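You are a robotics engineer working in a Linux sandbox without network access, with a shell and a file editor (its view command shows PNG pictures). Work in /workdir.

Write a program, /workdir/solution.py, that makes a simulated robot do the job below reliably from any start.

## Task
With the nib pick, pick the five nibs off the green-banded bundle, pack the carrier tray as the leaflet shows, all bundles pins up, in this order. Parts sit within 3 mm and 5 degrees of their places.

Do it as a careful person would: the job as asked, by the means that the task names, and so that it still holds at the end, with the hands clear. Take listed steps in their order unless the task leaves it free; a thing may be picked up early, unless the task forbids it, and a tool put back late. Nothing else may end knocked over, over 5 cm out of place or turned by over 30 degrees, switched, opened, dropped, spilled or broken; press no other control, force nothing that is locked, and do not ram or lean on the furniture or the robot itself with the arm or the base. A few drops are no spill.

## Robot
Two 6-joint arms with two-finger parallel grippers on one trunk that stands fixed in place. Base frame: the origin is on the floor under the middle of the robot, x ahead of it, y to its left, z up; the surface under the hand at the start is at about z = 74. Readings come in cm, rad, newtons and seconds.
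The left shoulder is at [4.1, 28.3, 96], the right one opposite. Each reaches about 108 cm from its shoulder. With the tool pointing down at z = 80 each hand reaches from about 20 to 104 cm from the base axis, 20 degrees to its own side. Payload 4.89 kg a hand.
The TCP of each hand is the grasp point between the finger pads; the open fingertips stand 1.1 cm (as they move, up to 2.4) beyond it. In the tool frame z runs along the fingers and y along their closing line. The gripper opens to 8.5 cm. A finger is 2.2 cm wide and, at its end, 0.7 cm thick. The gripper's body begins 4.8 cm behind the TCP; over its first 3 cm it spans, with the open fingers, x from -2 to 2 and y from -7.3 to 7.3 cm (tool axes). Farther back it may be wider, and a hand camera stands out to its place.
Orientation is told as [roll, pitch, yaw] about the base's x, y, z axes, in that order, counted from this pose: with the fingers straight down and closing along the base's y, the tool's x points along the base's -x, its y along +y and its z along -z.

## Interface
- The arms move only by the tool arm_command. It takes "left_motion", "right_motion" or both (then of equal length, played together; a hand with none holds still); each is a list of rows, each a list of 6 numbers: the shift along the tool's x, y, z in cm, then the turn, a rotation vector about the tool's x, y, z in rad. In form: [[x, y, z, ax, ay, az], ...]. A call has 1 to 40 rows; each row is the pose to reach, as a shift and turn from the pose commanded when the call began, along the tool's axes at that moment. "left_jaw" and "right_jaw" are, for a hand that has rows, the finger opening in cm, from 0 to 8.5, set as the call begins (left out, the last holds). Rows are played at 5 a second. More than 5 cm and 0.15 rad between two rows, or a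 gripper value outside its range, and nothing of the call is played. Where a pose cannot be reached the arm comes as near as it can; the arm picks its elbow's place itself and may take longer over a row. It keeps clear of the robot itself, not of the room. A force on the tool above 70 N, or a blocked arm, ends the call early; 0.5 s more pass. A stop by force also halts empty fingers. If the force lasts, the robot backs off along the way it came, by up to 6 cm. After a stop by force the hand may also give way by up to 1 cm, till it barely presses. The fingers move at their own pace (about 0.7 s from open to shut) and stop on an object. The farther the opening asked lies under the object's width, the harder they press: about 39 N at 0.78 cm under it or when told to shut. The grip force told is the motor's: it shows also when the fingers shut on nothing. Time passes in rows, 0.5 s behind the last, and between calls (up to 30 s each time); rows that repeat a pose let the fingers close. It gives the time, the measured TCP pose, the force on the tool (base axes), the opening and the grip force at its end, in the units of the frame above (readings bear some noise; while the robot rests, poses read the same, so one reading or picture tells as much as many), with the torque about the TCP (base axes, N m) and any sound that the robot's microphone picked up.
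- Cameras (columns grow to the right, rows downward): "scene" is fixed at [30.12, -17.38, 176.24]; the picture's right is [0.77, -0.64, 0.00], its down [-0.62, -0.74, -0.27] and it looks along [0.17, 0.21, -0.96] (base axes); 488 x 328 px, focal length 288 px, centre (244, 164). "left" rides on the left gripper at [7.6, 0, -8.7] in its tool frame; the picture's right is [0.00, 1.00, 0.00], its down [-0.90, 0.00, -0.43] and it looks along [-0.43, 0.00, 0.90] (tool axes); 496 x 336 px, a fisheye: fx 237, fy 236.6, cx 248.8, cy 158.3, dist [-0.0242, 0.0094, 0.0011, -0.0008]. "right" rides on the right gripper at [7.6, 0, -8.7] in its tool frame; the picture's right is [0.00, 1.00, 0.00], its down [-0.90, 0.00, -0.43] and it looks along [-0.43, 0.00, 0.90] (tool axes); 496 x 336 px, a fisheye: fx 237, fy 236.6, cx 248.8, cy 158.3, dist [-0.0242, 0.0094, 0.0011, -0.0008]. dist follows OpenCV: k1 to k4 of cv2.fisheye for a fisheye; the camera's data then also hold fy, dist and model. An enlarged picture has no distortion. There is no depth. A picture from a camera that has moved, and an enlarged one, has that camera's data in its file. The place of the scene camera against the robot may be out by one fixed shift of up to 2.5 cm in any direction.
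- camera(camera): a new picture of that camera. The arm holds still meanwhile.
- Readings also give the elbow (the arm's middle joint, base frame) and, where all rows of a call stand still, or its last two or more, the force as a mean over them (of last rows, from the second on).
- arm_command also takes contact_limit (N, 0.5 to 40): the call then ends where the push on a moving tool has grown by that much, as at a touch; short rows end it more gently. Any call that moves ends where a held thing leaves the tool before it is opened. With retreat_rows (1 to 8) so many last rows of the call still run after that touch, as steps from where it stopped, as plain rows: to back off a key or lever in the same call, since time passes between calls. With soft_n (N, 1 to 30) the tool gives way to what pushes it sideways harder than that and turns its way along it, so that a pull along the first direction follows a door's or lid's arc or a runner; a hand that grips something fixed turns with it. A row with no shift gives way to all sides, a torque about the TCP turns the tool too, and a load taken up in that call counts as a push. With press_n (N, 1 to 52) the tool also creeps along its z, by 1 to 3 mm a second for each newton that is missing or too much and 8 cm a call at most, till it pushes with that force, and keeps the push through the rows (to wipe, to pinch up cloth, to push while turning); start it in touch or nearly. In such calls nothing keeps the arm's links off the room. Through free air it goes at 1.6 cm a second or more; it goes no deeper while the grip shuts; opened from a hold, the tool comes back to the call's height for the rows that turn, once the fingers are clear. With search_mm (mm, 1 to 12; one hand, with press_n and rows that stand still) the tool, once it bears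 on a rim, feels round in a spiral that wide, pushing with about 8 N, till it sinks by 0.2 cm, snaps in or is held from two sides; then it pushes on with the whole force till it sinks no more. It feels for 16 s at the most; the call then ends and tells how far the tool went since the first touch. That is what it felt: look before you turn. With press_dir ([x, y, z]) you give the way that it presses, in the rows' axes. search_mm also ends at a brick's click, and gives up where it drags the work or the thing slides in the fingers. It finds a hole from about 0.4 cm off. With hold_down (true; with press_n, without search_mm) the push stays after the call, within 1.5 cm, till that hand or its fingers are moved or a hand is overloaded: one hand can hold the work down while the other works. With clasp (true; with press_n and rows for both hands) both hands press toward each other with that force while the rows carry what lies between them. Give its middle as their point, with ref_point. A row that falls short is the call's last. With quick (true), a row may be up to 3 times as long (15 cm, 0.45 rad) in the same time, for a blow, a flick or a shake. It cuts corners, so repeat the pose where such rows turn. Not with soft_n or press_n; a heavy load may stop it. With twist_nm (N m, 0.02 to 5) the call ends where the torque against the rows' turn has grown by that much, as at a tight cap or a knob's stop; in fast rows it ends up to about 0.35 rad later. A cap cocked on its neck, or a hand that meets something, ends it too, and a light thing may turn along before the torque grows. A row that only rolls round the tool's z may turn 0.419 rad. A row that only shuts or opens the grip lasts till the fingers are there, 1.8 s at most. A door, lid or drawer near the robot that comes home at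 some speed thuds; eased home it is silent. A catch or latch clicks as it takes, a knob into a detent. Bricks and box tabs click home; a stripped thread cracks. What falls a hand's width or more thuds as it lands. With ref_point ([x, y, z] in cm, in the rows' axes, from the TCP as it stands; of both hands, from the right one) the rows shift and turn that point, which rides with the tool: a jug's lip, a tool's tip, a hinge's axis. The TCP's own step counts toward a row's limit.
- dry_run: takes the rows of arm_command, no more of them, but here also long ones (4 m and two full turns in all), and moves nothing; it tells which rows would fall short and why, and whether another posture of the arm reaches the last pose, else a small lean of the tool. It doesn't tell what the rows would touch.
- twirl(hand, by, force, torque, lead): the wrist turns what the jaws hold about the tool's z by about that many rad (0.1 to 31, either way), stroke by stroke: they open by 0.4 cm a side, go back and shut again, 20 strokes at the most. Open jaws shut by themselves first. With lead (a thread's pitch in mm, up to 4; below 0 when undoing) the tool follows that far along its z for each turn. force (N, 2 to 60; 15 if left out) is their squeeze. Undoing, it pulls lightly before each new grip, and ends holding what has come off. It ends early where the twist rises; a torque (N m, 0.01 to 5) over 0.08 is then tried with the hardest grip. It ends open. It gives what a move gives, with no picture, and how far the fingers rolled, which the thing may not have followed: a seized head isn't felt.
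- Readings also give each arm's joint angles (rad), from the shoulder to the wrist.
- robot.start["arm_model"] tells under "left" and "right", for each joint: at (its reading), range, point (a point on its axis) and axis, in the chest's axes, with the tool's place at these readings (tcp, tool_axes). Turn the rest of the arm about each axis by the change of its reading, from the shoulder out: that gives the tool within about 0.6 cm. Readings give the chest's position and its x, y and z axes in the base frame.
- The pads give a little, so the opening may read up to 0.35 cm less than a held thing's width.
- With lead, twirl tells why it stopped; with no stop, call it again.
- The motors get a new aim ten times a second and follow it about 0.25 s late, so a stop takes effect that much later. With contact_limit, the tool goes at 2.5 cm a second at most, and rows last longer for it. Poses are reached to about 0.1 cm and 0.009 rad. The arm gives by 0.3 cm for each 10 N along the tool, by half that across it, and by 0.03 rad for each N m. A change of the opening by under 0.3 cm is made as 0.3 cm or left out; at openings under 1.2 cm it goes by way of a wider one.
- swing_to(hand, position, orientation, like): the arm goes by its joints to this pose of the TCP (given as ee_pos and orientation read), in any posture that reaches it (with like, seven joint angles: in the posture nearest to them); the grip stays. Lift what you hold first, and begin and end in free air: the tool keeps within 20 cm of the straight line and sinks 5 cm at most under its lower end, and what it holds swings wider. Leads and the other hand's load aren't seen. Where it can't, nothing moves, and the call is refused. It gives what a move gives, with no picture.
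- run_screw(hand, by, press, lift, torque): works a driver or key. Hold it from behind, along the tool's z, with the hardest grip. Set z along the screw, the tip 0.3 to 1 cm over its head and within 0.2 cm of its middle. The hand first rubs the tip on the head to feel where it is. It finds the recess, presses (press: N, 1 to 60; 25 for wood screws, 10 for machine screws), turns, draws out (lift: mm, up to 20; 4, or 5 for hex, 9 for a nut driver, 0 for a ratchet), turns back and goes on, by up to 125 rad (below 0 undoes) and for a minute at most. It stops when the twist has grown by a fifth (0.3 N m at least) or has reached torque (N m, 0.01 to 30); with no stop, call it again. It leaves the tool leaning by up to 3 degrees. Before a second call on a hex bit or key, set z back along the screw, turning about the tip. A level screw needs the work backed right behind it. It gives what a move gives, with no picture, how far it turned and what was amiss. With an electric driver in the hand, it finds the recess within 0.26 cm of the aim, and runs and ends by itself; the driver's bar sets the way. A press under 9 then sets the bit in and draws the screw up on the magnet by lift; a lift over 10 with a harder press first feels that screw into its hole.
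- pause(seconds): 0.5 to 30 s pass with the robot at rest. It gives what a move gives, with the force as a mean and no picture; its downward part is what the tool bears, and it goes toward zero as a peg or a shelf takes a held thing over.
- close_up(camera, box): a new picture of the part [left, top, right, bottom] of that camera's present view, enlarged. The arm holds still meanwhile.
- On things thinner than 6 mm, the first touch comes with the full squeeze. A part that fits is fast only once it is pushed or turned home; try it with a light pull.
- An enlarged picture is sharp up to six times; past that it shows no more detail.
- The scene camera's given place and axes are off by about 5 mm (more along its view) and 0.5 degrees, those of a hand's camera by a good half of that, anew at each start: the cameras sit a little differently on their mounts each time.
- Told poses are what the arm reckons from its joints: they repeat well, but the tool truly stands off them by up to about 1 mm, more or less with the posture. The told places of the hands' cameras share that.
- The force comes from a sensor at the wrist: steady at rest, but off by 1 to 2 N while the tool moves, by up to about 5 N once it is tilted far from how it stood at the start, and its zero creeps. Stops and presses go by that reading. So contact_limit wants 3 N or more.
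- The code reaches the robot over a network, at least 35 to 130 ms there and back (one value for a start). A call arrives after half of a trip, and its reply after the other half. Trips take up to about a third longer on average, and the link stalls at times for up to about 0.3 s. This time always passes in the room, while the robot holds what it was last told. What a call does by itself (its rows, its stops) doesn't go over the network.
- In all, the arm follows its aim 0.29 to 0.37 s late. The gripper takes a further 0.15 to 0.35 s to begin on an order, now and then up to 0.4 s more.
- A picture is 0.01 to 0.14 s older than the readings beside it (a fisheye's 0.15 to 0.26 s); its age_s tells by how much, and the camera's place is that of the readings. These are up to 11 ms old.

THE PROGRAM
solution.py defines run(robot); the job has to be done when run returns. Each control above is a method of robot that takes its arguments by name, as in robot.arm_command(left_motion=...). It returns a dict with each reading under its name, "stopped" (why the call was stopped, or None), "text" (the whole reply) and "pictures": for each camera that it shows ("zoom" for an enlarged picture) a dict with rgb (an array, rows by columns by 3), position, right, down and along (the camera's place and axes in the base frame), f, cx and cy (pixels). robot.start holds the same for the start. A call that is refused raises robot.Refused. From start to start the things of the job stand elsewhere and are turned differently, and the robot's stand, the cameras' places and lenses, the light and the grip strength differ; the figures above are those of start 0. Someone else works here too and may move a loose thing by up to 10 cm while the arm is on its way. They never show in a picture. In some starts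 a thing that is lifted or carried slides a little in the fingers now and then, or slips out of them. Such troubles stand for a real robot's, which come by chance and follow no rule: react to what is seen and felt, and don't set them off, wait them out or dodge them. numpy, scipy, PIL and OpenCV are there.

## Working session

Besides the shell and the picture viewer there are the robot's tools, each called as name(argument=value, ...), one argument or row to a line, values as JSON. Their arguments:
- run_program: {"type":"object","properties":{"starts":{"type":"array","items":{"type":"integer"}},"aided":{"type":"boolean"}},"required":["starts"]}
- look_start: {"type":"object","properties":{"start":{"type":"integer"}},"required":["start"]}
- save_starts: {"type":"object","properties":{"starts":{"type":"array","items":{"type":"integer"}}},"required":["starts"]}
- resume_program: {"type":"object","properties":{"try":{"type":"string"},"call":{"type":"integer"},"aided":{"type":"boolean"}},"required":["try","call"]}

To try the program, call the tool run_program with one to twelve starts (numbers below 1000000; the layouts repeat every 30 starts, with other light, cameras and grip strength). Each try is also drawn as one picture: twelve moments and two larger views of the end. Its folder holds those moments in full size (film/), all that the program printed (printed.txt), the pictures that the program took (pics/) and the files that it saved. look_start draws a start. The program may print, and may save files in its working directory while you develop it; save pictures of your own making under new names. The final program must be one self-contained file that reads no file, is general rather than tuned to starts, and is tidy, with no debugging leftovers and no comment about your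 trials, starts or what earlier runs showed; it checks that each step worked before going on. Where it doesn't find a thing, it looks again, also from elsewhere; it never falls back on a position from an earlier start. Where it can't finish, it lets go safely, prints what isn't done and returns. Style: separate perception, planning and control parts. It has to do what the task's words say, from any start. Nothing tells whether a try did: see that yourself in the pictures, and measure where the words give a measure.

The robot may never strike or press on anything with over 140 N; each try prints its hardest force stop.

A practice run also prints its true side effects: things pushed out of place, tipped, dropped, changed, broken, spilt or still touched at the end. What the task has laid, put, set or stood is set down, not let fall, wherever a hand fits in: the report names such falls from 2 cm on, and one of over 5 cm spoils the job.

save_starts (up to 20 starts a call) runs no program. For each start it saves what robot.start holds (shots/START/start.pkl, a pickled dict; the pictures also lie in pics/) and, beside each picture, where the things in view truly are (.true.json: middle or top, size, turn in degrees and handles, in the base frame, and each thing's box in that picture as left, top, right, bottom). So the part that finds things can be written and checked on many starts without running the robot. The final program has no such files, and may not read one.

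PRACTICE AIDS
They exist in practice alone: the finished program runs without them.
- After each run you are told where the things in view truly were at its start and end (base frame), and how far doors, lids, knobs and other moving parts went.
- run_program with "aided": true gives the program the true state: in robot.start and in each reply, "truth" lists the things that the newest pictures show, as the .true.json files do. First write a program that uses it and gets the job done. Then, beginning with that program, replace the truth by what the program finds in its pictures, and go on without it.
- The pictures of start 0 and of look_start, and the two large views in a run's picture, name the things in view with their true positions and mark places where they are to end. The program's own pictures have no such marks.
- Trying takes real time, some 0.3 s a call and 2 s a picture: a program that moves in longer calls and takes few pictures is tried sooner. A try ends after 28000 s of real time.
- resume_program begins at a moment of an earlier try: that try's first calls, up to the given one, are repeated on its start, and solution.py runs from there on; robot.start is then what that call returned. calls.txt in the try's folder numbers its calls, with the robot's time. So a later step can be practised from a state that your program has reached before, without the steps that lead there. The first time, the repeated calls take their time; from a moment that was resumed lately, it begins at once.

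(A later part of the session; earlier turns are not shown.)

```bash
cd /workdir && cat src/j_room.py src/b_kin.py src/i_fallen.py
```

```text
# ------------------------------------------------ planning: the bench's things

class Block:
    """A box whose edges along z are rounded."""

    def __init__(self, pose, half, radius=0.0):
        self.pose, self.half, self.radius = pose, np.array(half, float), radius

    def distances(self, points):
        beyond = np.abs(self.pose.local(points)) - self.half
        flat, high = beyond[..., :2] + self.radius, beyond[..., 2]
        side = np.linalg.norm(np.maximum(flat, 0), axis=-1) + np.minimum(flat.max(axis=-1), 0) - self.radius
        return np.hypot(np.maximum(side, 0), np.maximum(high, 0)) + np.minimum(np.maximum(side, high), 0)

    def solid(self):
        x, y, z = self.half
        if not self.radius:
            return self.pose(box(x, y, -z, z))
        return self.pose(np.vstack([rounded(x, y, self.radius, level) for level in (-z, z)]))


def slab(half_x, half_y, low, high, x=0.0, y=0.0, radius=0.0):
    return Block(Pose([x, y, (low + high) / 2]), (half_x, half_y, (high - low) / 2), radius)


def walls(half_x, half_y, thick, high):
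    return ([slab(thick / 2, half_y, 0, high, x=side * (half_x - thick / 2)) for side in (-1, 1)]
            + [slab(half_x, thick / 2, 0, high, y=side * (half_y - thick / 2)) for side in (-1, 1)])


SHAPES = {
    "bundle": [slab(2.1, 2.1, 0, RIM, radius=2.1), slab(1.3, 1.3, RIM, PINS, radius=1.3)],
    "divider": [slab(DIVIDER_HALF, DIVIDER_THICK / 2, -DIVIDER_HEIGHT / 2, DIVIDER_HEIGHT / 2)],
    "pick": [slab(NEEDLE, 0.6, -PICK_RADIUS, PICK_RADIUS)],
    "rest": [slab(3.9, 1.4, 0, 0.4, x=-0.55)] + [slab(0.4, 1.35, 0, 1.9, x=x) for x in (-3.3, 2.2)],
    "hood": [slab(HOOD_HALF, HOOD_HALF, 0, HOOD_ROOF), slab(1.3, 1.3, HOOD_ROOF, KNOB_TOP, radius=1.3)],
    "tray": walls(7.95, 7.95, 0.6, TRAY_RIM) + walls(8.4, 8.4, 0.6, TRAY_LEDGE) + [slab(7.5, 7.5, 0, TRAY_FLOOR)],
    "rack": [slab(6.0, 5.8, 0, 1.6), slab(1.2, 8.1, 0, 0.7)],
    "obstacle": [slab(3.0, 3.0, 0, 4.0, radius=3.0)],
    "bin": walls(*BIN_HALF, 0.9, BIN_RIM) + walls(*BIN_HALF, 1.4, 1.5) + walls(*BIN_HALF, 1.9, 0.8),
}
SHAPES["green bundle"] = SHAPES["bundle"]
MARGIN = 0.05
FLOORS = {"bin": (BIN_HALF, BIN_FLOOR), "tray": (8.0, TRAY_FLOOR), "rack": ((6.0, 5.8), RACK_FLOOR)}


class Thing:
    """Something on the bench or in a hand, as it was last seen."""

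    def __init__(self, kind, pose, askew=False):
        self.kind, self.pose, self.shape = kind, pose, SHAPES[kind]
        self.seat = None  # its pose in the tray, once it is packed
        self.home = None  # where it was last taken from, outside of the tray
        self.margin = MARGIN  # the room that the fingers need round it
        self.askew = askew  # whether it leans on something or lies on top of it
        self.balked = False  # whether it met something when it was last to be set down
        self.lost = False

    def missing(self, reason):
        """Notes that the thing has to be found again, and gives the trouble to raise."""
        self.lost, self.seat = True, None
        return Trouble(reason)

    @property
    def middle(self):
        return self.pose([0, 0, BAND]) if self.kind in BUNDLES else self.pose.p

    def is_like(self, other, distance, angle):
        """Whether two things lie about alike, end for end or not."""
        axis = {"pick": 0, "divider": 1}.get(self.kind, 2)
        return np.linalg.norm(self.middle - other.middle) < distance and abs(self.pose.R[:, axis] @ other.pose.R[:, axis]) > np.cos(angle)

    def blocks(self):
        return [Block(self.pose @ part.pose, part.half, part.radius) for part in self.shape]

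    def solids(self):
        return [block.solid() for block in self.blocks()]

    def cloud(self):
        """Points all over the thing, in its own frame."""
        return np.vstack([filled(block.solid(), 1.0) for block in self.shape])


def filled(solid, spacing):
    """Points about `spacing` apart on the lines between the corners of a convex solid."""
    corners = solid[np.unique(np.round(solid / spacing * 2), axis=0, return_index=True)[1]] if len(solid) > 16 else solid
    lines = [np.linspace(a, b, 2 + int(np.linalg.norm(a - b) / spacing)) for a, b in itertools.combinations(corners, 2)]
    points = np.vstack([corners] + lines)
    return np.vstack([corners, points[np.unique(np.round(points / spacing), axis=0, return_index=True)[1]]])


@functools.lru_cache(maxsize=None)
def gripper_cloud(gap):
    """Points all over the gripper, its camera and the wrist, in the tool frame."""
    profile = lambda corners, half: np.array([[x, y, z] for x, z in corners for y in (-half, half)])
    rear = [profile([(9, -8.3), (10, -10.5), (7.7, -11.6), (6.5, -9.3), (3, -10), (3, -12)], 1.3),
            box(1.3, 1.3, -12, -8.3, x=-4.3), np.vstack([ring(3.9, -9.5, 8), ring(5.0, -24, 8)])]
    solids = gripper_solids(gap)
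    return np.vstack([filled(solid, 0.45) for solid in solids[:2]] + [filled(solid, 1.2) for solid in solids[2:] + rear])


class Bench:
    """What is known of the table and the things on it."""

    BACKDROP_LEAN = np.radians(25)

    def __init__(self):
        self.things = []
        self.backdrop = (np.zeros(1), np.full(1, 500.0))
        self.front = 0.0

    def all(self, *kinds):
        return [thing for thing in self.things if thing.kind in kinds]

    def one(self, kind):
        return next(iter(self.all(kind)), None)

    def loose(self, *kinds):
        return [thing for thing in self.all(*kinds) if not thing.seat]

    def packed(self):
        return [thing for thing in self.things if thing.seat]

    def add(self, kind, pose):
        self.things.append(Thing(kind, pose))
        return self.things[-1]

    def update(self, thing, pose):
        """Notes a thing's new pose; the tray takes along what is packed in it."""
        if thing.kind == "tray":
            quarters = round(wrap(thing.pose.yaw - pose.yaw) / (np.pi / 2))
            pose = pose @ Pose(R=about_z(quarters * np.pi / 2))
            for packed in self.packed():
                packed.pose = pose @ thing.pose.inverse() @ packed.pose
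        thing.pose = pose

    def floor(self, point):
        """The height of what a thing at this place rests on."""
        for thing in self.all(*FLOORS):
            half, floor = FLOORS[thing.kind]
            if np.all(np.abs(thing.pose.local([point[0], point[1], TABLE])[:2]) < half):
                return TABLE + floor
        return TABLE

    def in_container(self, points):
        """Which points lie over a bin or the tray."""
        return np.any([np.all(np.abs(thing.pose.local(points)[..., :2]) < (BIN_HALF if thing.kind == "bin" else 8.4), axis=-1)
                       for thing in self.all("bin", "tray") if not thing.lost], axis=0)

    def middle_line(self):
        return np.mean([thing.pose.p[1] for thing in self.all("bin")])

    def is_new(self, seen):
        """Whether a thing that was seen lies on the bench and is none of those whose place is known."""
        known = [thing for thing in self.all(*(BUNDLES if seen.kind in BUNDLES else [seen.kind])) if not thing.lost]
        twins = [thing for thing in known if thing.is_like(seen, 2.0, 0.45 if seen.kind == "divider" else np.pi)]
        return not twins and self.before_backdrop(seen.middle) > 0 and seen.middle[0] > self.front - 3

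    def register(self, seen, count):
        """Takes note of a thing that was seen: as a lost one, or as one more of `count` in all."""
        lost = [thing for thing in self.all(seen.kind) if thing.lost]
        if lost and self.is_new(seen):
            thing = min(lost, key=lambda thing: apart(thing.middle, seen.middle))
            self.update(thing, seen.pose)
            thing.lost, thing.askew = False, seen.askew
            thing.seat = None if seen.askew else seat_under(self.one("tray").pose, thing)
        elif len(self.all(seen.kind)) < count and self.is_new(seen):
            self.things.append(seen)

    def add_fixtures(self):
        """The pick's rest and the dividers' rack, which lie under what they carry."""
        pick, poses = self.one("pick").pose, [thing.pose for thing in self.all("divider") if not lying(thing.pose)]
        self.add("rest", pick.shifted(-UP * PICK_REST))
        in_row = lambda a, b: abs(a.local(b.p)[0]) < 0.7 and abs(wrap(a.local(b.p)[1], RACK_PITCH)) < 0.3
        if poses:
            last = max(poses, key=lambda a: (sum(in_row(a, b) for b in poses), a.p[0]))
            yaw = wrap(last.yaw + np.pi / 2, np.pi)
            self.add("rack", Pose([*(last.p - heading(yaw) * 1.5 * RACK_PITCH)[:2], TABLE], about_z(yaw)))

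    def top(self):
        """The height that nothing on the bench rises above."""
        high = [thing for thing in self.things if thing.askew or thing.kind == "hood" and thing.seat]
        return max([TABLE + TRAY_FLOOR + PINS] + [np.vstack(thing.solids())[:, 2].max() for thing in high])

    def before_backdrop(self, points):
        foot = np.interp(points[..., 1], *self.backdrop)
        return (foot - points[..., 0]) * np.cos(self.BACKDROP_LEAN) + (points[..., 2] - TABLE) * np.sin(self.BACKDROP_LEAN)

    def distances(self, points, without=()):
        """How far each point is from the things and the backdrop, up to 3 cm."""
        nearest = np.minimum(self.before_backdrop(points), 3.0)
        low = points[..., 2] < self.top() + 3
        if low.any():
            some = points[low]
            centre, span = (some.max(axis=0) + some.min(axis=0)) / 2, np.linalg.norm(np.ptp(some, axis=0)) / 2
            for block in [block for thing in self.things if thing not in without and not thing.lost for block in thing.blocks()]:
                if np.linalg.norm(block.pose.p - centre) < span + np.linalg.norm(block.half) + 3:
                    nearest[low] = np.minimum(nearest[low], block.distances(some))
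        return nearest

    def clearance(self, tool, gap, without=()):
        """How far the gripper stays from the things and the table."""
        points = tool(gripper_cloud(round(gap, 1)))
        return min(self.distances(points, without).min(), points[:, 2].min() - TABLE)


# -------------------------------------------------------------- kinematics

class ArmModel:
    """Forward and inverse kinematics of one arm, from the model that the robot tells."""

    USED = [0, 1, 3, 4, 5, 6]

    def __init__(self, model, chest):
        pick = lambda key: np.array(model[key], float)[self.USED]
        self.home, self.limits = pick("at"), pick("range")
        self.points, self.axes = pick("point") + chest, pick("axis")
        self.tool = Pose(np.array(model["tcp"]) + chest,
                         Rotation.from_matrix(np.array(model["tool_axes"]).T).as_matrix())

    def chain(self, q):
        """The tool's pose, and the points and axes of the joints."""
        R, t = np.eye(3), np.zeros(3)
        points, axes = [], []
        for point, axis, step in zip(self.points, self.axes, turn(self.axes * (q - self.home)[:, None])):
            points.append(R @ point + t)
            axes.append(R @ axis)
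            t = t + R @ (point - step @ point)
            R = R @ step
        return Pose(t, R) @ self.tool, np.array(points), np.array(axes)

    def solve(self, goal, seed, rounds=25):
        """Joint angles near `seed` that reach `goal`, or None."""
        q = np.array(seed, float)
        for _ in range(rounds):
            tool, points, axes = self.chain(q)
            miss = np.r_[(goal.p - tool.p) / 30, turn_vector(goal.R @ tool.R.T)]
            if np.abs(miss).max() < 1e-3:
                return q
            J = np.vstack([np.cross(axes, tool.p - points).T / 30, axes.T])
            step = np.linalg.solve(J.T @ J + 1e-4 * np.eye(6), J.T @ miss)
            q += step / max(1.0, np.abs(step).max() / 0.5)
            q[2] = max(q[2], 0.05)
        return None

    def margin(self, q):
        """How far, in rad, a posture stays from joint limits, a straight elbow and a flat wrist."""
        return min((q - self.limits[:, 0]).min(), (self.limits[:, 1] - q).min(),
                   q[2] - 0.22, q[4] - 0.25, np.pi - 0.25 - q[4])

    def posture(self, goal):
        """The working posture (elbow up, wrist unflipped) for a tool pose, or None."""
        wrist = goal.p - 24.2 * goal.R[:, 2] - self.points[0]
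        reach = np.hypot(wrist[0], wrist[1])
        if reach > 96:
            return None
        seed = np.array([0.0, 0.4, 1.5, 1.9, np.pi / 2, 0.0])
        plain = self.chain(seed)[0]
        seed[0] = wrap(bearing(wrist) - bearing(plain.p - self.points[0])) * self.axes[0, 2]
        plain, _, axes = self.chain(seed)
        roll = Rotation.from_matrix(plain.R.T @ goal.R).as_quat()
        seed[5] = wrap(2 * np.arctan2(roll[2], roll[3])) * np.sign(axes[5] @ plain.R[:, 2])
        q = self.solve(goal, seed)
        if q is not None:
            q[5] = wrap(q[5])
        return q

    def ease(self, goal):
        """The posture's margin for a tool pose; negative where it is out of reach."""
        q = self.posture(goal)
        return -1.0 if q is None else self.margin(q)

    def within(self, goal):
        """The pose, drawn toward the shoulder by as much as it takes to reach it (4 cm at most)."""
        inward = -heading(bearing(goal.p - self.points[0]))
        for pull in np.arange(0, 4.1, 0.5):
            if self.ease(goal.shifted(inward * pull)) > 0.02:
                return goal.shifted(inward * pull)
        return goal

    def stretch(self):
        """How far from the shoulder's axis the tool can work pointing straight down."""
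        ahead = lambda r: Pose([self.points[0, 0] + r, self.points[0, 1], TABLE + 15], tool_axes(0))
        return max(r for r in np.arange(70, 110, 0.5) if self.ease(ahead(r)) > 0.12)

    def slack(self, points):
        """By how much points lie within that reach."""
        return self.stretch - np.linalg.norm((np.asarray(points) - self.points[0])[..., :2], axis=-1)


# -------------------------------------------------- perception: fallen things
# A fallen thing may lean on others, so its pose is searched in all freedoms, in views from several sides.
# The search starts at marks that show from all sides, and is scored by probes: pairs of points of which
# the first should be brighter in some channel by about `full`, or, where that is negative, about as bright.
# A thing that is round about its x or z axis has its probes given with the other of the two toward the camera.

Probe = collections.namedtuple("Probe", "channel first second full")
Search = collections.namedtuple("Search", "marked marks attitudes probes round_axis edges")


def log_grey(rgb):
    return np.log(greyness(rgb) + 10)


def tint(rgb):
    return np.clip(warmth(rgb), -5, 35)


def blurred(image, sigma):
    return cv2.GaussianBlur(np.float32(image), (0, 0), sigma)


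def attitudes(order, *angles):
    """All rotations that combine the given Euler angles in degrees."""
    return Rotation.from_euler(order, list(itertools.product(*angles)), degrees=True).as_matrix()


def facing(rotations, axis, toward):
    """Rotations spun about their own x or z axis till the other of the two is nearest to a direction."""
    own = rotations[..., axis]
    side = np.cross(own, toward) * (axis - 1)
    side /= np.linalg.norm(side, axis=-1, keepdims=True)
    return np.stack([own, side, np.cross(side, own) * (axis - 1)][::1 - axis], axis=-1)


def probe(channel, points, step, full):
    """Compares the points with those one step on."""
    return Probe(channel, np.array(points, float), np.add(points, step), full)


def lattice(xs, ys, zs):
    return np.array(list(itertools.product(xs, ys, zs)), float)


def bundle_search(green):
    waist = np.array([heading(a) * 2.08 + UP * BAND for a in np.linspace(-1.2, 1.2, 9)])
    probes = [probe(vividness, waist, UP * side * 0.6, 15) for side in (-1, 1)]
    probes += [probe(log_grey, lattice([0], [side * 1.7], (0.5, 1.3, 2.1, 3.8, 4.6, 5.3)), [0, side * 0.7, 0], 0.3) for side in (-1, 1)]
    return Search(lambda rgb, scale: 3 * blurred(band_pixels(rgb, green), 0.15 * scale), [[2.08, 0, BAND]],
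                  attitudes("ZYZ", range(0, 360, 12), range(6, 90, 12), range(90, 271, 30)), probes, 2,
                  lambda view, pose, reach: [body_edges(view, pose, reach, 0.4), band_edges(view, pose, reach, 1.1)])


def hood_search():
    blue = lambda rgb: np.clip(blueness(rgb), 0, 0.5)
    edge = lattice([HOOD_HALF - 0.25], np.linspace(-7.6, 7.6, 10), [HOOD_ROOF])
    probes = [probe(blue_excess, ring(0.7, 5.4, 8), ring(1.5, 0, 8), 60)]
    probes += [probe(log_grey, edge @ about_z(angle).T, heading(angle) * 0.5, 0.04) for angle in np.arange(4) * np.pi / 2]
    return Search(lambda rgb, scale: 5 * (blurred(blue(rgb), 0.6 * scale) - blurred(blue(rgb), 2.0 * scale)), [UP * 5.4],
                  attitudes("ZYX", range(0, 90, 4), range(-36, 37, 6), range(-36, 37, 6)), probes, None,
                  lambda view, pose, reach: [hood_edges(view, pose, reach), knob_edges(view, pose, reach)])


def pick_search():
    shaft, along = lattice(np.linspace(-4.3, 3.7, 9), [0], [0]), heading(0)
    probes = [probe(tint, shaft, [0, side * 1.0, 0], 12) for side in (-1, 1)]
    probes += [probe(log_grey, [along * -4.3], along * -1.5, 0.7), probe(log_grey, [along * 5.0], along * -10.8, 1.0),
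               probe(tint, [along * 3.6], along * 1.1, 12), probe(tint, shaft[:-1], along, -12)]
    return Search(lambda rgb, scale: (blurred(tint(rgb), 0.25 * scale) - blurred(tint(rgb), scale)) / 6, shaft[::2],
                  attitudes("ZYX", range(0, 360, 5), range(-40, 41, 8), [0]), probes, 0, pick_edges)


def divider_search():
    def slots(rgb, scale):
        disc = cv2.getStructuringElement(cv2.MORPH_ELLIPSE, (int(0.9 * scale) | 1,) * 2)
        return 8 * blurred(np.minimum(cv2.morphologyEx(log_grey(rgb), cv2.MORPH_BLACKHAT, disc), 0.5), 0.3 * scale)

    beside = lattice([x + side for x in (-SLOT, SLOT) for side in (-0.6, 0.6)], [0], (0.4, 1.0, 1.5))
    along, ends = (-6.8, -5.3, -3.8, -1.2, 0, 1.2, 3.8, 5.3, 6.8), lattice((-7.3, 7.3), [0], (-1.2, 0, 1.2))
    probes = [probe(log_grey, beside, (np.sign(beside) * SLOT - beside) * [1, 0, 0], 0.2), probe(log_grey, ends, np.sign(ends) * [0.6, 0, 0], 0.2),
              probe(log_grey, lattice(np.arange(-6.8, 6, 1.7), [0], [-1.0]), [1.7, 0, 0], -0.15),
              probe(log_grey, lattice(along, [0], [-1.3]), UP * 2.6, -0.15)]
    probes += [probe(log_grey, lattice(along, [0], [side * 1.6]), UP * side * 0.6, 0.2) for side in (-1, 1)]
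    return Search(slots, [[SLOT, 0, 1.0]], attitudes("ZYX", range(0, 360, 4), range(-30, 31, 6), range(0, 360, 20)), probes, None,
                  lambda view, pose, reach: [Edges(view, pose, *outline(view, pose, [PLATE]), greyness(view.rgb), reach, 6, share=0.9)])


SEARCHES = {"bundle": lambda: bundle_search(False), "green bundle": lambda: bundle_search(True),
            "hood": hood_search, "pick": pick_search, "divider": divider_search}


def sightings(views, marked, centre, half, count=16):
    """The points over the bench at which at least three views show a mark, the clearest first."""
    grid = np.moveaxis(np.mgrid[-half:half:0.25, -half:half:0.25, 0.1:14:0.25], 0, -1) + [*centre[:2], TABLE]
    shown = []
    for view in views:
        pixels = view.project(grid)
        shown.append(view.sample(pixels, marked(view.rgb, view.scale(centre))) * view.shows(pixels))
    shown = np.sort(shown, axis=0)
    score = np.tanh(shown).mean(axis=0) * (shown[-3] > 0.3)
    peaks = (score == ndimage.maximum_filter(score, 9)) & (score > 0)
    return grid[peaks][np.argsort(-score[peaks])[:count]]


class Scorer:
    """Tells how well poses of a thing explain some views, which are blurred by about `blur` cm."""

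    def __init__(self, views, search, centre, blur):
        self.views, self.search = views, search
        self.images = [{probe.channel: blurred(probe.channel(view.rgb), blur * view.scale(centre)) for probe in search.probes} for view in views]

    def __call__(self, origins, rotations, depth=None):
        probes = self.search.probes[:depth]
        sums, seen = np.zeros((2, len(probes), len(origins)))
        for view, images in zip(self.views, self.images):
            axis = self.search.round_axis
            axes = (rotations if axis is None else facing(rotations, axis, view.eye.p - origins)).transpose(0, 2, 1)
            for index, (channel, first, second, full) in enumerate(probes):
                first, second = (view.project(points @ axes + origins[:, None]) for points in (first, second))
                step, shown = np.tanh((view.sample(first, images[channel]) - view.sample(second, images[channel])) / full), view.shows(first)
                sums[index] += np.mean(shown * (step if full > 0 else 1 - 2 * np.abs(step)), axis=1)
                seen[index] += shown.mean(axis=1)
        shares = sums / np.maximum(seen, 0.7 * len(self.views))
        return 0.7 * shares.mean(axis=0) + 0.3 * shares.min(axis=0)

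    def climb(self, origins, rotations, step, random, tries=24):
        """Moves each pose to the best of some random ones about `step` cm from it; gives the poses and their scores."""
        points = np.vstack([probe.first for probe in self.search.probes])
        middle, count = points.mean(axis=0), len(origins)
        reach = np.sqrt(np.sum(points.var(axis=0)) - points.var(axis=0) + 0.5)
        twists = random.normal(size=(count, tries, 6)) * (random.random((count, tries, 6)) < 0.6) * step
        twists[:, 0] = 0
        turned = rotations[:, None] @ turn((twists[..., 3:] / reach).reshape(-1, 3)).reshape(count, tries, 3, 3)
        shifted = (origins + rotations @ middle)[:, None] + twists[..., :3] - turned @ middle
        scores = self(shifted.reshape(-1, 3), turned.reshape(-1, 3, 3)).reshape(count, tries)
        best = np.arange(count), scores.argmax(axis=1)
        return shifted[best], turned[best], scores[best]


def best_near(point, coarse, fine):
    """The best pose that has one of its marks at about a point, with its score."""
    search, random = coarse.search, np.random.default_rng(0)
    rotations = np.repeat(search.attitudes, len(search.marks), axis=0)
    origins = point - (search.attitudes @ np.transpose(search.marks)).transpose(0, 2, 1).reshape(-1, 3)
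    likely = np.argsort(-coarse(origins, rotations, 1))[:1500]
    origins, rotations = origins[likely], rotations[likely]
    scores = coarse(origins, rotations)
    for count, step in ((96, 0.5), (64, 0.4), (32, 0.3), (16, 0.3), (8, 0.2), (6, 0.2), (4, 0.12), (1, 0.1)):
        kept = np.argsort(-scores)[:count]
        origins, rotations, scores = (coarse if step > 0.25 else fine).climb(origins[kept], rotations[kept], step, random, 24 + 200 // count)
    return Pose(origins[0], rotations[0]), scores[0]


def fallen(kind, views, centre, half):
    """Poses, in any attitude, of the things of a kind that lie within about `half` cm of a point; the clearest first."""
    search, found = SEARCHES[kind](), []
    coarse, fine = (Scorer(views, search, centre, blur) for blur in (0.25, 0.08))
    measure = lambda pose, reach: [edges for view in views for edges in search.edges(view, pose, reach)]
    for point in sightings(views, search.marked, centre, half):
        pose, score = best_near(point, coarse, fine)
        if score < 0.5:
            continue
        pose, share = fit_pose(pose, measure, free(0.3, 0.3, 0.3, 0.08, 0.08, 0.08), np.array([0.6, 0.4, 0.25, 0.2]) * views[0].scale(pose.p), 1.3)
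        if kind in BUNDLES:
            pose = max((pose, flipped(pose)), key=lambda end: sum(cap_likeness(view, end) or 0 for view in views))
        if search.round_axis is not None:
            pose.R = facing(pose.R, search.round_axis, UP)
        log("fallen", kind, pose.p, np.degrees(np.arccos(pose.R[2, 2])).round(), round(score, 2), round(share, 2))
        found.append((score + share, pose))
    return [pose for merit, pose in sorted(found, key=lambda hit: -hit[0]) if merit > 1.3]
```

```bash
cd /workdir && cat src/i_refit.py src/g_divider.py src/b_parts.py; cat tmp/tg.py; cat tmp/sub.py
```

```text
# ------------------------------------------ perception: finding and following

def detect(kind, view, centre, half, floor):
    """Poses of the things of a kind that a view shows within about `half` cm of a point."""
    if kind in BUNDLES:
        return bundles(view, centre, half, floor, kind == "green bundle")
    if kind == "divider":
        return standing_dividers(view, centre, half) + flat_dividers(view, centre, half)
    if kind == "hood":
        return hoods(view, centre, half, floor)
    return (picks if kind == "pick" else trays)(view, centre, half)


def fit_divider(view, pose, freedoms):
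    crest = crest_of(pose)
    fitted, share = fit_crest(view, crest, freedoms)
    return fitted @ crest.inverse() @ pose, share


def fit_standing(view, pose, floor):
    """Fits a divider on its edge; where it is about as high as it would stand, it is taken to stand."""
    pose, share = fit_divider(view, pose, free(x=0.3, y=0.3, z=0.3, yaw=0.03))
    crest, height = crest_of(pose).p, floor(pose.p) + DIVIDER_HEIGHT
    if abs(crest[2] - height) > 0.6:
        return pose, share
    return fit_divider(view, pose.shifted(view.at_height(view.project(crest), height) - crest), free(x=0.3, y=0.3, yaw=0.03))


def refit(kind, view, pose, floor, hidden=False, seated=False):
    """The pose of a resting thing as a close view shows it; None if it is not about where it was."""
    former = pose
    if kind in BUNDLES and upright(pose):
        return next((found for found in standing_bundles(view, pose.p, 1.5, floor) if apart(found.p, pose.p) < 1.5), None)
    if kind in BUNDLES:
        pose, share = fit_body(view, pose)
        share *= band_count(view, pose, kind == "green bundle") > 2
    elif kind == "divider" and lying(pose):
        pose, share = fit_face(view, pose, 0.45)
        share *= share > 0.6
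    elif kind == "divider":
        pose, share = fit_divider(view, pose, free(y=0.3, yaw=0.03)) if seated else fit_standing(view, pose, floor)
    elif kind == "pick":
        fits = [fit_pick(view, pose @ Pose([along, 0, 0]), free(x=0.4, y=0.4, yaw=0.05)) for along in (0, -1, 1, -2, 2)]
        pose, share = max(fits, key=lambda fit: fit[1])
        share *= share > 0.65
    elif kind == "hood":
        pose, share = fit_hood(view, pose, free(x=0.3, y=0.3, yaw=0.03))
    elif kind == "bin":
        pose, share = fit_blue(view, pose, BIN_PARTS, free(x=1, y=1, yaw=0.1), 1.5)
    else:
        pose, share = fit_blue(view, pose, TRAY_PARTS, free(x=0.5, y=0.5, z=0.05, yaw=0.05), 0.8, hidden)
        pose = Pose([*pose.p[:2], TABLE], pose.R)
    log("refit", kind, round(share, 2))
    return pose if share > 0.4 and abs(pose.p[2] - former.p[2]) < 0.7 else None


def own_axes(tool, pose, twists):
    """Twists about the TCP, told in the axes of a thing in the fingers."""
    held = tool.inverse() @ pose
    return np.hstack([(twists[:, :3] + np.cross(twists[:, 3:], held.p)) @ held.R, twists[:, 3:] @ held.R])


def refit_held(kind, view, held):
    """The pose in the tool frame of a thing in the fingers; None if the view does not show it there."""
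    tool, pose, least = view.tool, view.tool @ held, 0.4
    sliding = free(x=0.2, y=0.05, z=0.3, pitch=0.04)
    if kind == "divider":
        pose, share = fit_hanging_divider(view, pose)
    elif kind in BUNDLES:
        (pose, share), least = fit_hanging(view, pose, own_axes(tool, pose, sliding)), 0.77
    elif kind == "hood":
        pose, share = fit_hood(view, pose, free(x=0.2, y=0.2, z=0.2, yaw=0.03))
    else:
        # One picture tells little about the pick's distance, so its swing under a push is preferred to a free slide.
        (pose, share), slid = (fit_pick(view, pose, np.vstack([ways, free(yaw=0.004)]))
                               for ways in (free(x=0.1, y=0.05, pitch=0.04), own_axes(tool, pose, sliding)))
        if slid[1] > share + 0.05:
            pose, share = slid
        least = 0.72 if pose.R[:, 0] @ (tool @ held).R[:, 0] > 0.97 else 0.85
    log("refit_held", kind, round(share, 2))
    return tool.inverse() @ pose if share > least else None


# ------------------------------------------------------ perception: dividers

# A divider's frame is in its middle, with x along it and z toward the mouths of its slots.

def crest_scores(top, level, yaw):
    """Per cell, how much it looks like the middle of a divider's upper edge: thin, even, pale, and of that length."""
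    strip = Strip(top, yaw)
    level = strip.take(level)
    one, other = (level - strip.aside(level, side * 0.4) for side in (-1, 1))
    proud = np.clip(np.maximum(one, other), 0, 0.3)
    thin = np.minimum(np.minimum(np.abs(one), np.abs(other)), 0.1) * (proud > 0.04)
    sections = [strip.mean(level, x - 0.5, x + 0.5) for x in (-6.6, -5.2, -3.8, -1.2, 0, 1.2, 3.8, 5.2, 6.6)]
    ends = [sections[0] - strip.mean(level, -8.5, -7.9), sections[-1] - strip.mean(level, 7.9, 8.5),
            strip.mean(proud, -7.1, -6.1), strip.mean(proud, 6.1, 7.1)]
    uneven = np.mean(np.abs(np.diff(sections, axis=0)), axis=0)
    return strip.give(strip.mean(thin, -7.2, 7.2) + np.minimum(np.min(ends, axis=0), 0.25) / 2 - uneven)


def crest_of(divider):
    """The frame in the middle of a standing divider's upper edge, z up."""
    return divider @ Pose(R=np.eye(3) if upright(divider) else HALF_TURN) @ Pose(UP * DIVIDER_HEIGHT / 2)


def crest_sides(view, crest, reach):
    along = np.arange(-7.1, 7.2, 0.2)
    points = np.array([[x, side * DIVIDER_THICK / 2, 0] for side in (-1, 1) for x in along if abs(abs(x) - SLOT) > 0.5])
    normals = picture_normals(view, crest, points, np.sign(points) * [0, 1, 0])
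    return Edges(view, crest, points, normals, greyness(view.rgb), reach, 3, share=1.0, either=True)


def crest_ends(view, crest, reach):
    """The edges at both ends: the top of the chamfer, or its foot where that shows."""
    eye, points = crest.local(view.eye.p), []
    for side in (-1, 1):
        foot = abs(eye[1]) < 1.0 and DIVIDER_HALF - side * eye[0] < 0.35 * eye[2]
        points += [[side * (DIVIDER_HALF - 0.2 * (not foot)), y, -0.4 * foot] for y in np.linspace(-0.04, 0.04, 8)]
    points = np.array(points)
    normals = picture_normals(view, crest, points, np.sign(points) * [1, 0, 0])
    return Edges(view, crest, points, normals, greyness(view.rgb), reach, 6, share=0.45)


def fit_crest(view, crest, freedoms):
    """Fits a divider's upper edge, given by a frame in the middle of that edge."""
    scale = view.scale(crest.p)
    measure = lambda p, reach: [crest_sides(view, p, max(2.0, 0.13 * scale)), crest_ends(view, p, reach)]
    return fit_pose(crest, measure, freedoms, [max(2.0, r * scale) for r in (0.8, 0.5, 0.3, 0.2)], max(1.0, scale / 20))


def hanging_sides(view, crest, reach):
    """Both long sides of the outline of a divider seen edgewise, less the blur that widens a bright strip."""
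    eye, half, sides = crest.local(view.eye.p), DIVIDER_THICK / 2, []
    for side in (-1, 1):
        points = np.array([[x, side * half, -DIVIDER_HEIGHT * (side * eye[1] > half)]
                           for x in np.arange(-7.1, 7.2, 0.2) if abs(abs(x) - SLOT) > 0.5])
        sides.append(Edges(view, crest, points, picture_normals(view, crest, points, [0, side, 0]), greyness(view.rgb), reach, 6))
    blur = np.mean([np.median(edges.misses(crest)) if len(edges.points) else 0 for edges in sides])
    for edges in sides:
        edges.pixels += blur * edges.normals
    return sides


def hanging_end(view, crest, reach):
    """The end of that outline that is nearer to the camera."""
    eye = crest.local(view.eye.p)
    x, z = max(DIVIDER_CORNERS, key=lambda corner: (corner[0] - abs(eye[0])) / (eye[2] - corner[1]))
    points = np.array([[x * np.sign(eye[0]), y, z] for y in np.linspace(-0.04, 0.04, 8)])
    normals = picture_normals(view, crest, points, [np.sign(eye[0]), 0, 0])
    return Edges(view, crest, points, normals, greyness(view.rgb), reach, 6, share=1.0)


def fit_hanging_divider(view, divider):
    crest, scale = crest_of(divider), view.scale(divider.p)
    measure = lambda p, reach: hanging_sides(view, p, 0.2 * scale) + [hanging_end(view, p, reach)]
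    fitted, share = fit_pose(crest, measure, free(x=0.3, y=0.05, yaw=0.004), np.array([1.3, 0.6, 0.3, 0.2]) * scale, scale / 20)
    return fitted @ crest.inverse() @ divider, share * (len(hanging_end(view, fitted, 0.1 * scale).points) > 3)


def notch_depth(view, crest):
    """How clearly the upper edge is broken where the slots would open."""
    depths = []
    for slot in (-SLOT, SLOT):
        along = np.arange(-0.9, 0.91, 0.06)
        pixels = view.project(crest(np.outer(slot + along, [1, 0, 0])))
        if view.shows(pixels).all():
            level = np.log(view.sample(pixels, greyness(view.rgb)) + 10)
            outer = np.abs(along) > 0.58
            depths.append(np.abs(level - np.polyval(np.polyfit(along[outer], level[outer], 1), along))[~outer].max())
    return depths


def standing_dividers(view, centre, half, yaws=np.radians(np.arange(0, 180, 1.5))):
    """Dividers that stand on edge, on the table or in the rack."""
    top = TopMap([view], TABLE + RACK_FLOOR / 2 + DIVIDER_HEIGHT, centre, half + 9.0, 0.1)
    level = np.log(greyness(top.rgb) + 10)
    dividers = []
    for crest, _ in top.best_places([crest_scores(top, level, yaw) for yaw in yaws], yaws, 0.125, 0.6, 14):
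        close = view.eye.p[2] < crest.p[2] + 22
        crest, share = fit_crest(view, crest, free(x=0.3, y=0.3, z=0.3 * close, yaw=0.03))
        depths = notch_depth(view, crest)
        twin = any(np.all(np.abs(other.local(crest.p)[:2]) < (12, 1.6)) for other in dividers)
        colours = view.sample(view.project(crest(np.outer(np.arange(-7, 7.1, 0.5), [1, 0, 0]))))
        if share > 0.65 and depths and not twin and np.median(blueness(colours)) < 0.15 and abs(crest.p[2] - top.z) < 0.9:
            way_up = np.eye(3) if np.mean(depths) > 0.12 else HALF_TURN
            dividers.append(crest @ Pose(-UP * DIVIDER_HEIGHT / 2, way_up))
    return dividers


def fit_face(view, pose, doubt):
    """Fits the outline of a flat divider's upper face."""
    face = pose @ Pose(R=turn([np.sign(pose.R[2, 1]) * -np.pi / 2, 0, 0])) @ Pose(UP * DIVIDER_THICK / 2)
    measure = lambda p, reach: [Edges(view, p, *outline(view, p, [box(DIVIDER_HALF, DIVIDER_HEIGHT / 2, 0, 0)]),
                                      greyness(view.rgb), reach, 8, share=0.9)]
    fitted, share = fit_pose(face, measure, free(x=0.3, y=0.3, yaw=0.03), [max(5.0, doubt * view.scale(pose.p)), 3], 1.5)
    return fitted @ face.inverse() @ pose, share


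def flat_dividers(view, centre, half):
    """Dividers that lie flat on the table."""
    top = TopMap([view], TABLE + DIVIDER_THICK, centre, half + 9.0, 0.1)
    level = np.log(greyness(top.rgb) + 10)
    yaws, scores = np.radians(np.arange(0, 360, 2.0)), []
    for yaw in yaws:
        strip = Strip(top, yaw)
        turned = strip.take(level)
        patch = lambda x, length, y, width: strip.aside(strip.mean(turned, x - length / 2, x + length / 2, width), y)
        face = np.min([patch(x, 3.0, y, 1.2) for x in (-5.2, 0, 5.2) for y in (-1, 1)], axis=0)
        dark = [patch(x, 0.2, 1.0, 1.2) for x in (-SLOT, SLOT)] + [patch(x, 0.4, 0, 3.0) for x in (-8.0, 8.0)]
        bridges = np.minimum(*(patch(x, 0.2, -0.9, 1.2) for x in (-SLOT, SLOT)))
        sides = sum(patch(0, 12, y * 1.7, 0.2) - patch(0, 12, y * 2.1, 0.2) for y in (-1, 1))
        scores.append(strip.give(np.minimum(np.minimum(face, bridges) - np.max(dark, axis=0), sides / 2)))
    dividers = []
    for pose, _ in top.best_places(scores, yaws, 0.15, 3.0, 4):
        pose, share = fit_face(view, pose @ Pose(-UP * DIVIDER_THICK / 2, turn([-np.pi / 2, 0, 0])), 0.3)
        if share > 0.6:
            dividers.append(pose)
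    return dividers


# ------------------------------------------------------------------- shapes

def box(half_x, half_y, low, high, x=0.0, y=0.0):
    return np.array([[x + sx * half_x, y + sy * half_y, z]
                     for z in (low, high) for sx in (-1, 1) for sy in (-1, 1)])


def ring(radius, z, count=24):
    angles = np.arange(count) * 2 * np.pi / count
    return np.column_stack([radius * np.cos(angles), radius * np.sin(angles), np.full(count, z)])


def cylinder(radius, low, high):
    return np.vstack([ring(radius, low), ring(radius, high)])


def rounded(half_x, half_y, radius, z):
    return np.vstack([ring(radius, z, 16) + [sx * (half_x - radius), sy * (half_y - radius), 0]
                      for sx in (-1, 1) for sy in (-1, 1)])


def fingertip(gap):
    """How far the fingertips stand beyond the TCP at an opening."""
    return -3.29 + np.sqrt(32.5 - (gap / 2 - 0.6) ** 2)


def gripper_solids(gap):
    """Fingers, links and palm as convex solids in the tool frame."""
    half, tip, knuckle = gap / 2, fingertip(gap), 6.3 + gap / 7.5
    finger = [(half, tip), (half + 0.7, tip), (half + 1.25, tip - 0.7), (half + 1.25, tip - 4.1), (half, tip - 4.1)]
    links = [(half - 0.05, tip - 3.9), (half + 3.1, tip - 4.3), (knuckle, -6.5), (knuckle, -9.3), (0.2, -8.0)]
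    palm = [(0, -4.8), (2.0, -4.9), (4.1, -8.0), (0, -9.5)]
    return [np.array([[x, side * y, z] for y, z in profile for x in (-depth, depth)])
            for profile, depth in ((finger, 1.1), (links, 1.9), (palm, 2.0)) for side in (-1, 1)]


TRAY_PARTS = [box(7.95, 7.95, 0, 2.85), box(8.4, 8.4, 2.85, 3.23), box(7.86, 7.86, 3.23, 4.35)]
TRAY_FLOOR, TRAY_RIM, TRAY_LEDGE, CELL = 0.4, 4.35, 3.23, 5.0
BIN_HALF, BIN_RIM, BIN_FLOOR = np.array([9.55, 13.08]), 2.2, 0.3
BIN_PARTS = [np.vstack([rounded(*BIN_HALF, 3.0, 1.69), rounded(*BIN_HALF - 0.2, 2.8, BIN_RIM)])]

BAND, CORE, RIM, PINS = 2.95, 5.68, 6.0, 6.77
BUNDLES = ("bundle", "green bundle")
FIFTH = 2 * np.pi / 5
WEDGE = np.array([[0.24, 0], [1.65, -1.02], [1.81, -0.5], [1.86, 0], [1.81, 0.5], [1.65, 1.02]])
WEDGES = [np.column_stack([WEDGE, np.full(len(WEDGE), CORE)]) @ about_z(k * FIFTH).T for k in range(5)]

DIVIDER_HALF, DIVIDER_HEIGHT, DIVIDER_THICK, SLOT = 7.6, 3.8, 0.3, 2.5
DIVIDER_CORNERS = [(7.4, 0.0), (7.6, -0.4), (7.6, -3.4), (7.4, -3.8)]  # of one end, from the middle of the upper edge
PLATE = box(DIVIDER_HALF, DIVIDER_THICK / 2, -DIVIDER_HEIGHT / 2, DIVIDER_HEIGHT / 2)
RACK_FLOOR, RACK_PITCH = 0.4, 3.4

PICK_RADIUS, PICK_REST, NEEDLE = 0.55, 1.7, 6.45
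PICK_TAPE = cylinder(0.574, -4.74, 4.15)[:, [2, 0, 1]]
HOOD_HALF, HOOD_ROOF, KNOB_TOP = 8.35, 4.4, 6.5
KNOB = cylinder(1.27, 4.47, 6.3)
PICK_CONE = np.vstack([ring(0.475, 4.15), ring(0.406, 4.94), ring(0.208, 5.62)])[:, [2, 0, 1]]
RIM_OFFSET = 0.095
NIBS = np.array([heading(k * FIFTH) * 1.13 - UP * 0.14 for k in range(5)])
# recall of the search for fallen things on sets2
from lib import *
import lib,time,multiprocessing as mp; lib.log=lambda *a:None
S=pickle.load(open('tmp/sets2.pkl','rb'))
MID={'bundle':[0,0,3.39],'green bundle':[0,0,3.39],'hood':[0,0,3.2]}
def one(i):
    d,kind,ns,T,c=S[i]; views=[load(f'{d}/v{n:03d}') for n in ns]; C=np.array(T['centre'])
    t=time.time(); F=lib.fallen(kind,views,c,12); t=time.time()-t
    se=lib.SEARCHES[kind](); P=lib.sightings(views,se.marked,c,12,200) if kind=='divider' else []
    rank=[k for k,p in enumerate(P) if np.linalg.norm(p-C)<3.2 and abs(p[2]-C[2])<1.2][:3]
    errs=[round(float(np.linalg.norm(p(MID.get(kind,[0,0,0]))-C)),2) for p in F]
    return f"{i} {d[5:]} {kind} t{T['tilt']} z{C[2]} off {apart(C,c):.0f} {'OK ' if errs and min(errs)<.6 else 'MISS'} {errs} rank {rank} {t:.0f}s"
if __name__=='__main__':
    cv2.setNumThreads(1)
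    ids=[int(a) for a in sys.argv[1:]] if sys.argv[1].isdigit() else [i for i,s in enumerate(S) if s[1]==sys.argv[1]]
    with mp.Pool(2) as p:
        for r in p.imap(one,ids): print(r,flush=True)
def sub(f,a,b,n=1):
    f='/workdir/src/'+f if '/' not in f else f
    s=open(f).read(); assert s.count(a)>=1,(f,a); open(f,'w').write(s.replace(a,b) if n==0 else s.replace(a,b,n))
def between(f,a,b,new):
    f='/workdir/src/'+f if '/' not in f else f
    s=open(f).read(); i=s.index(a); j=s.index(b,i+1) if b else len(s); open(f,'w').write(s[:i]+new+s[j:])
```

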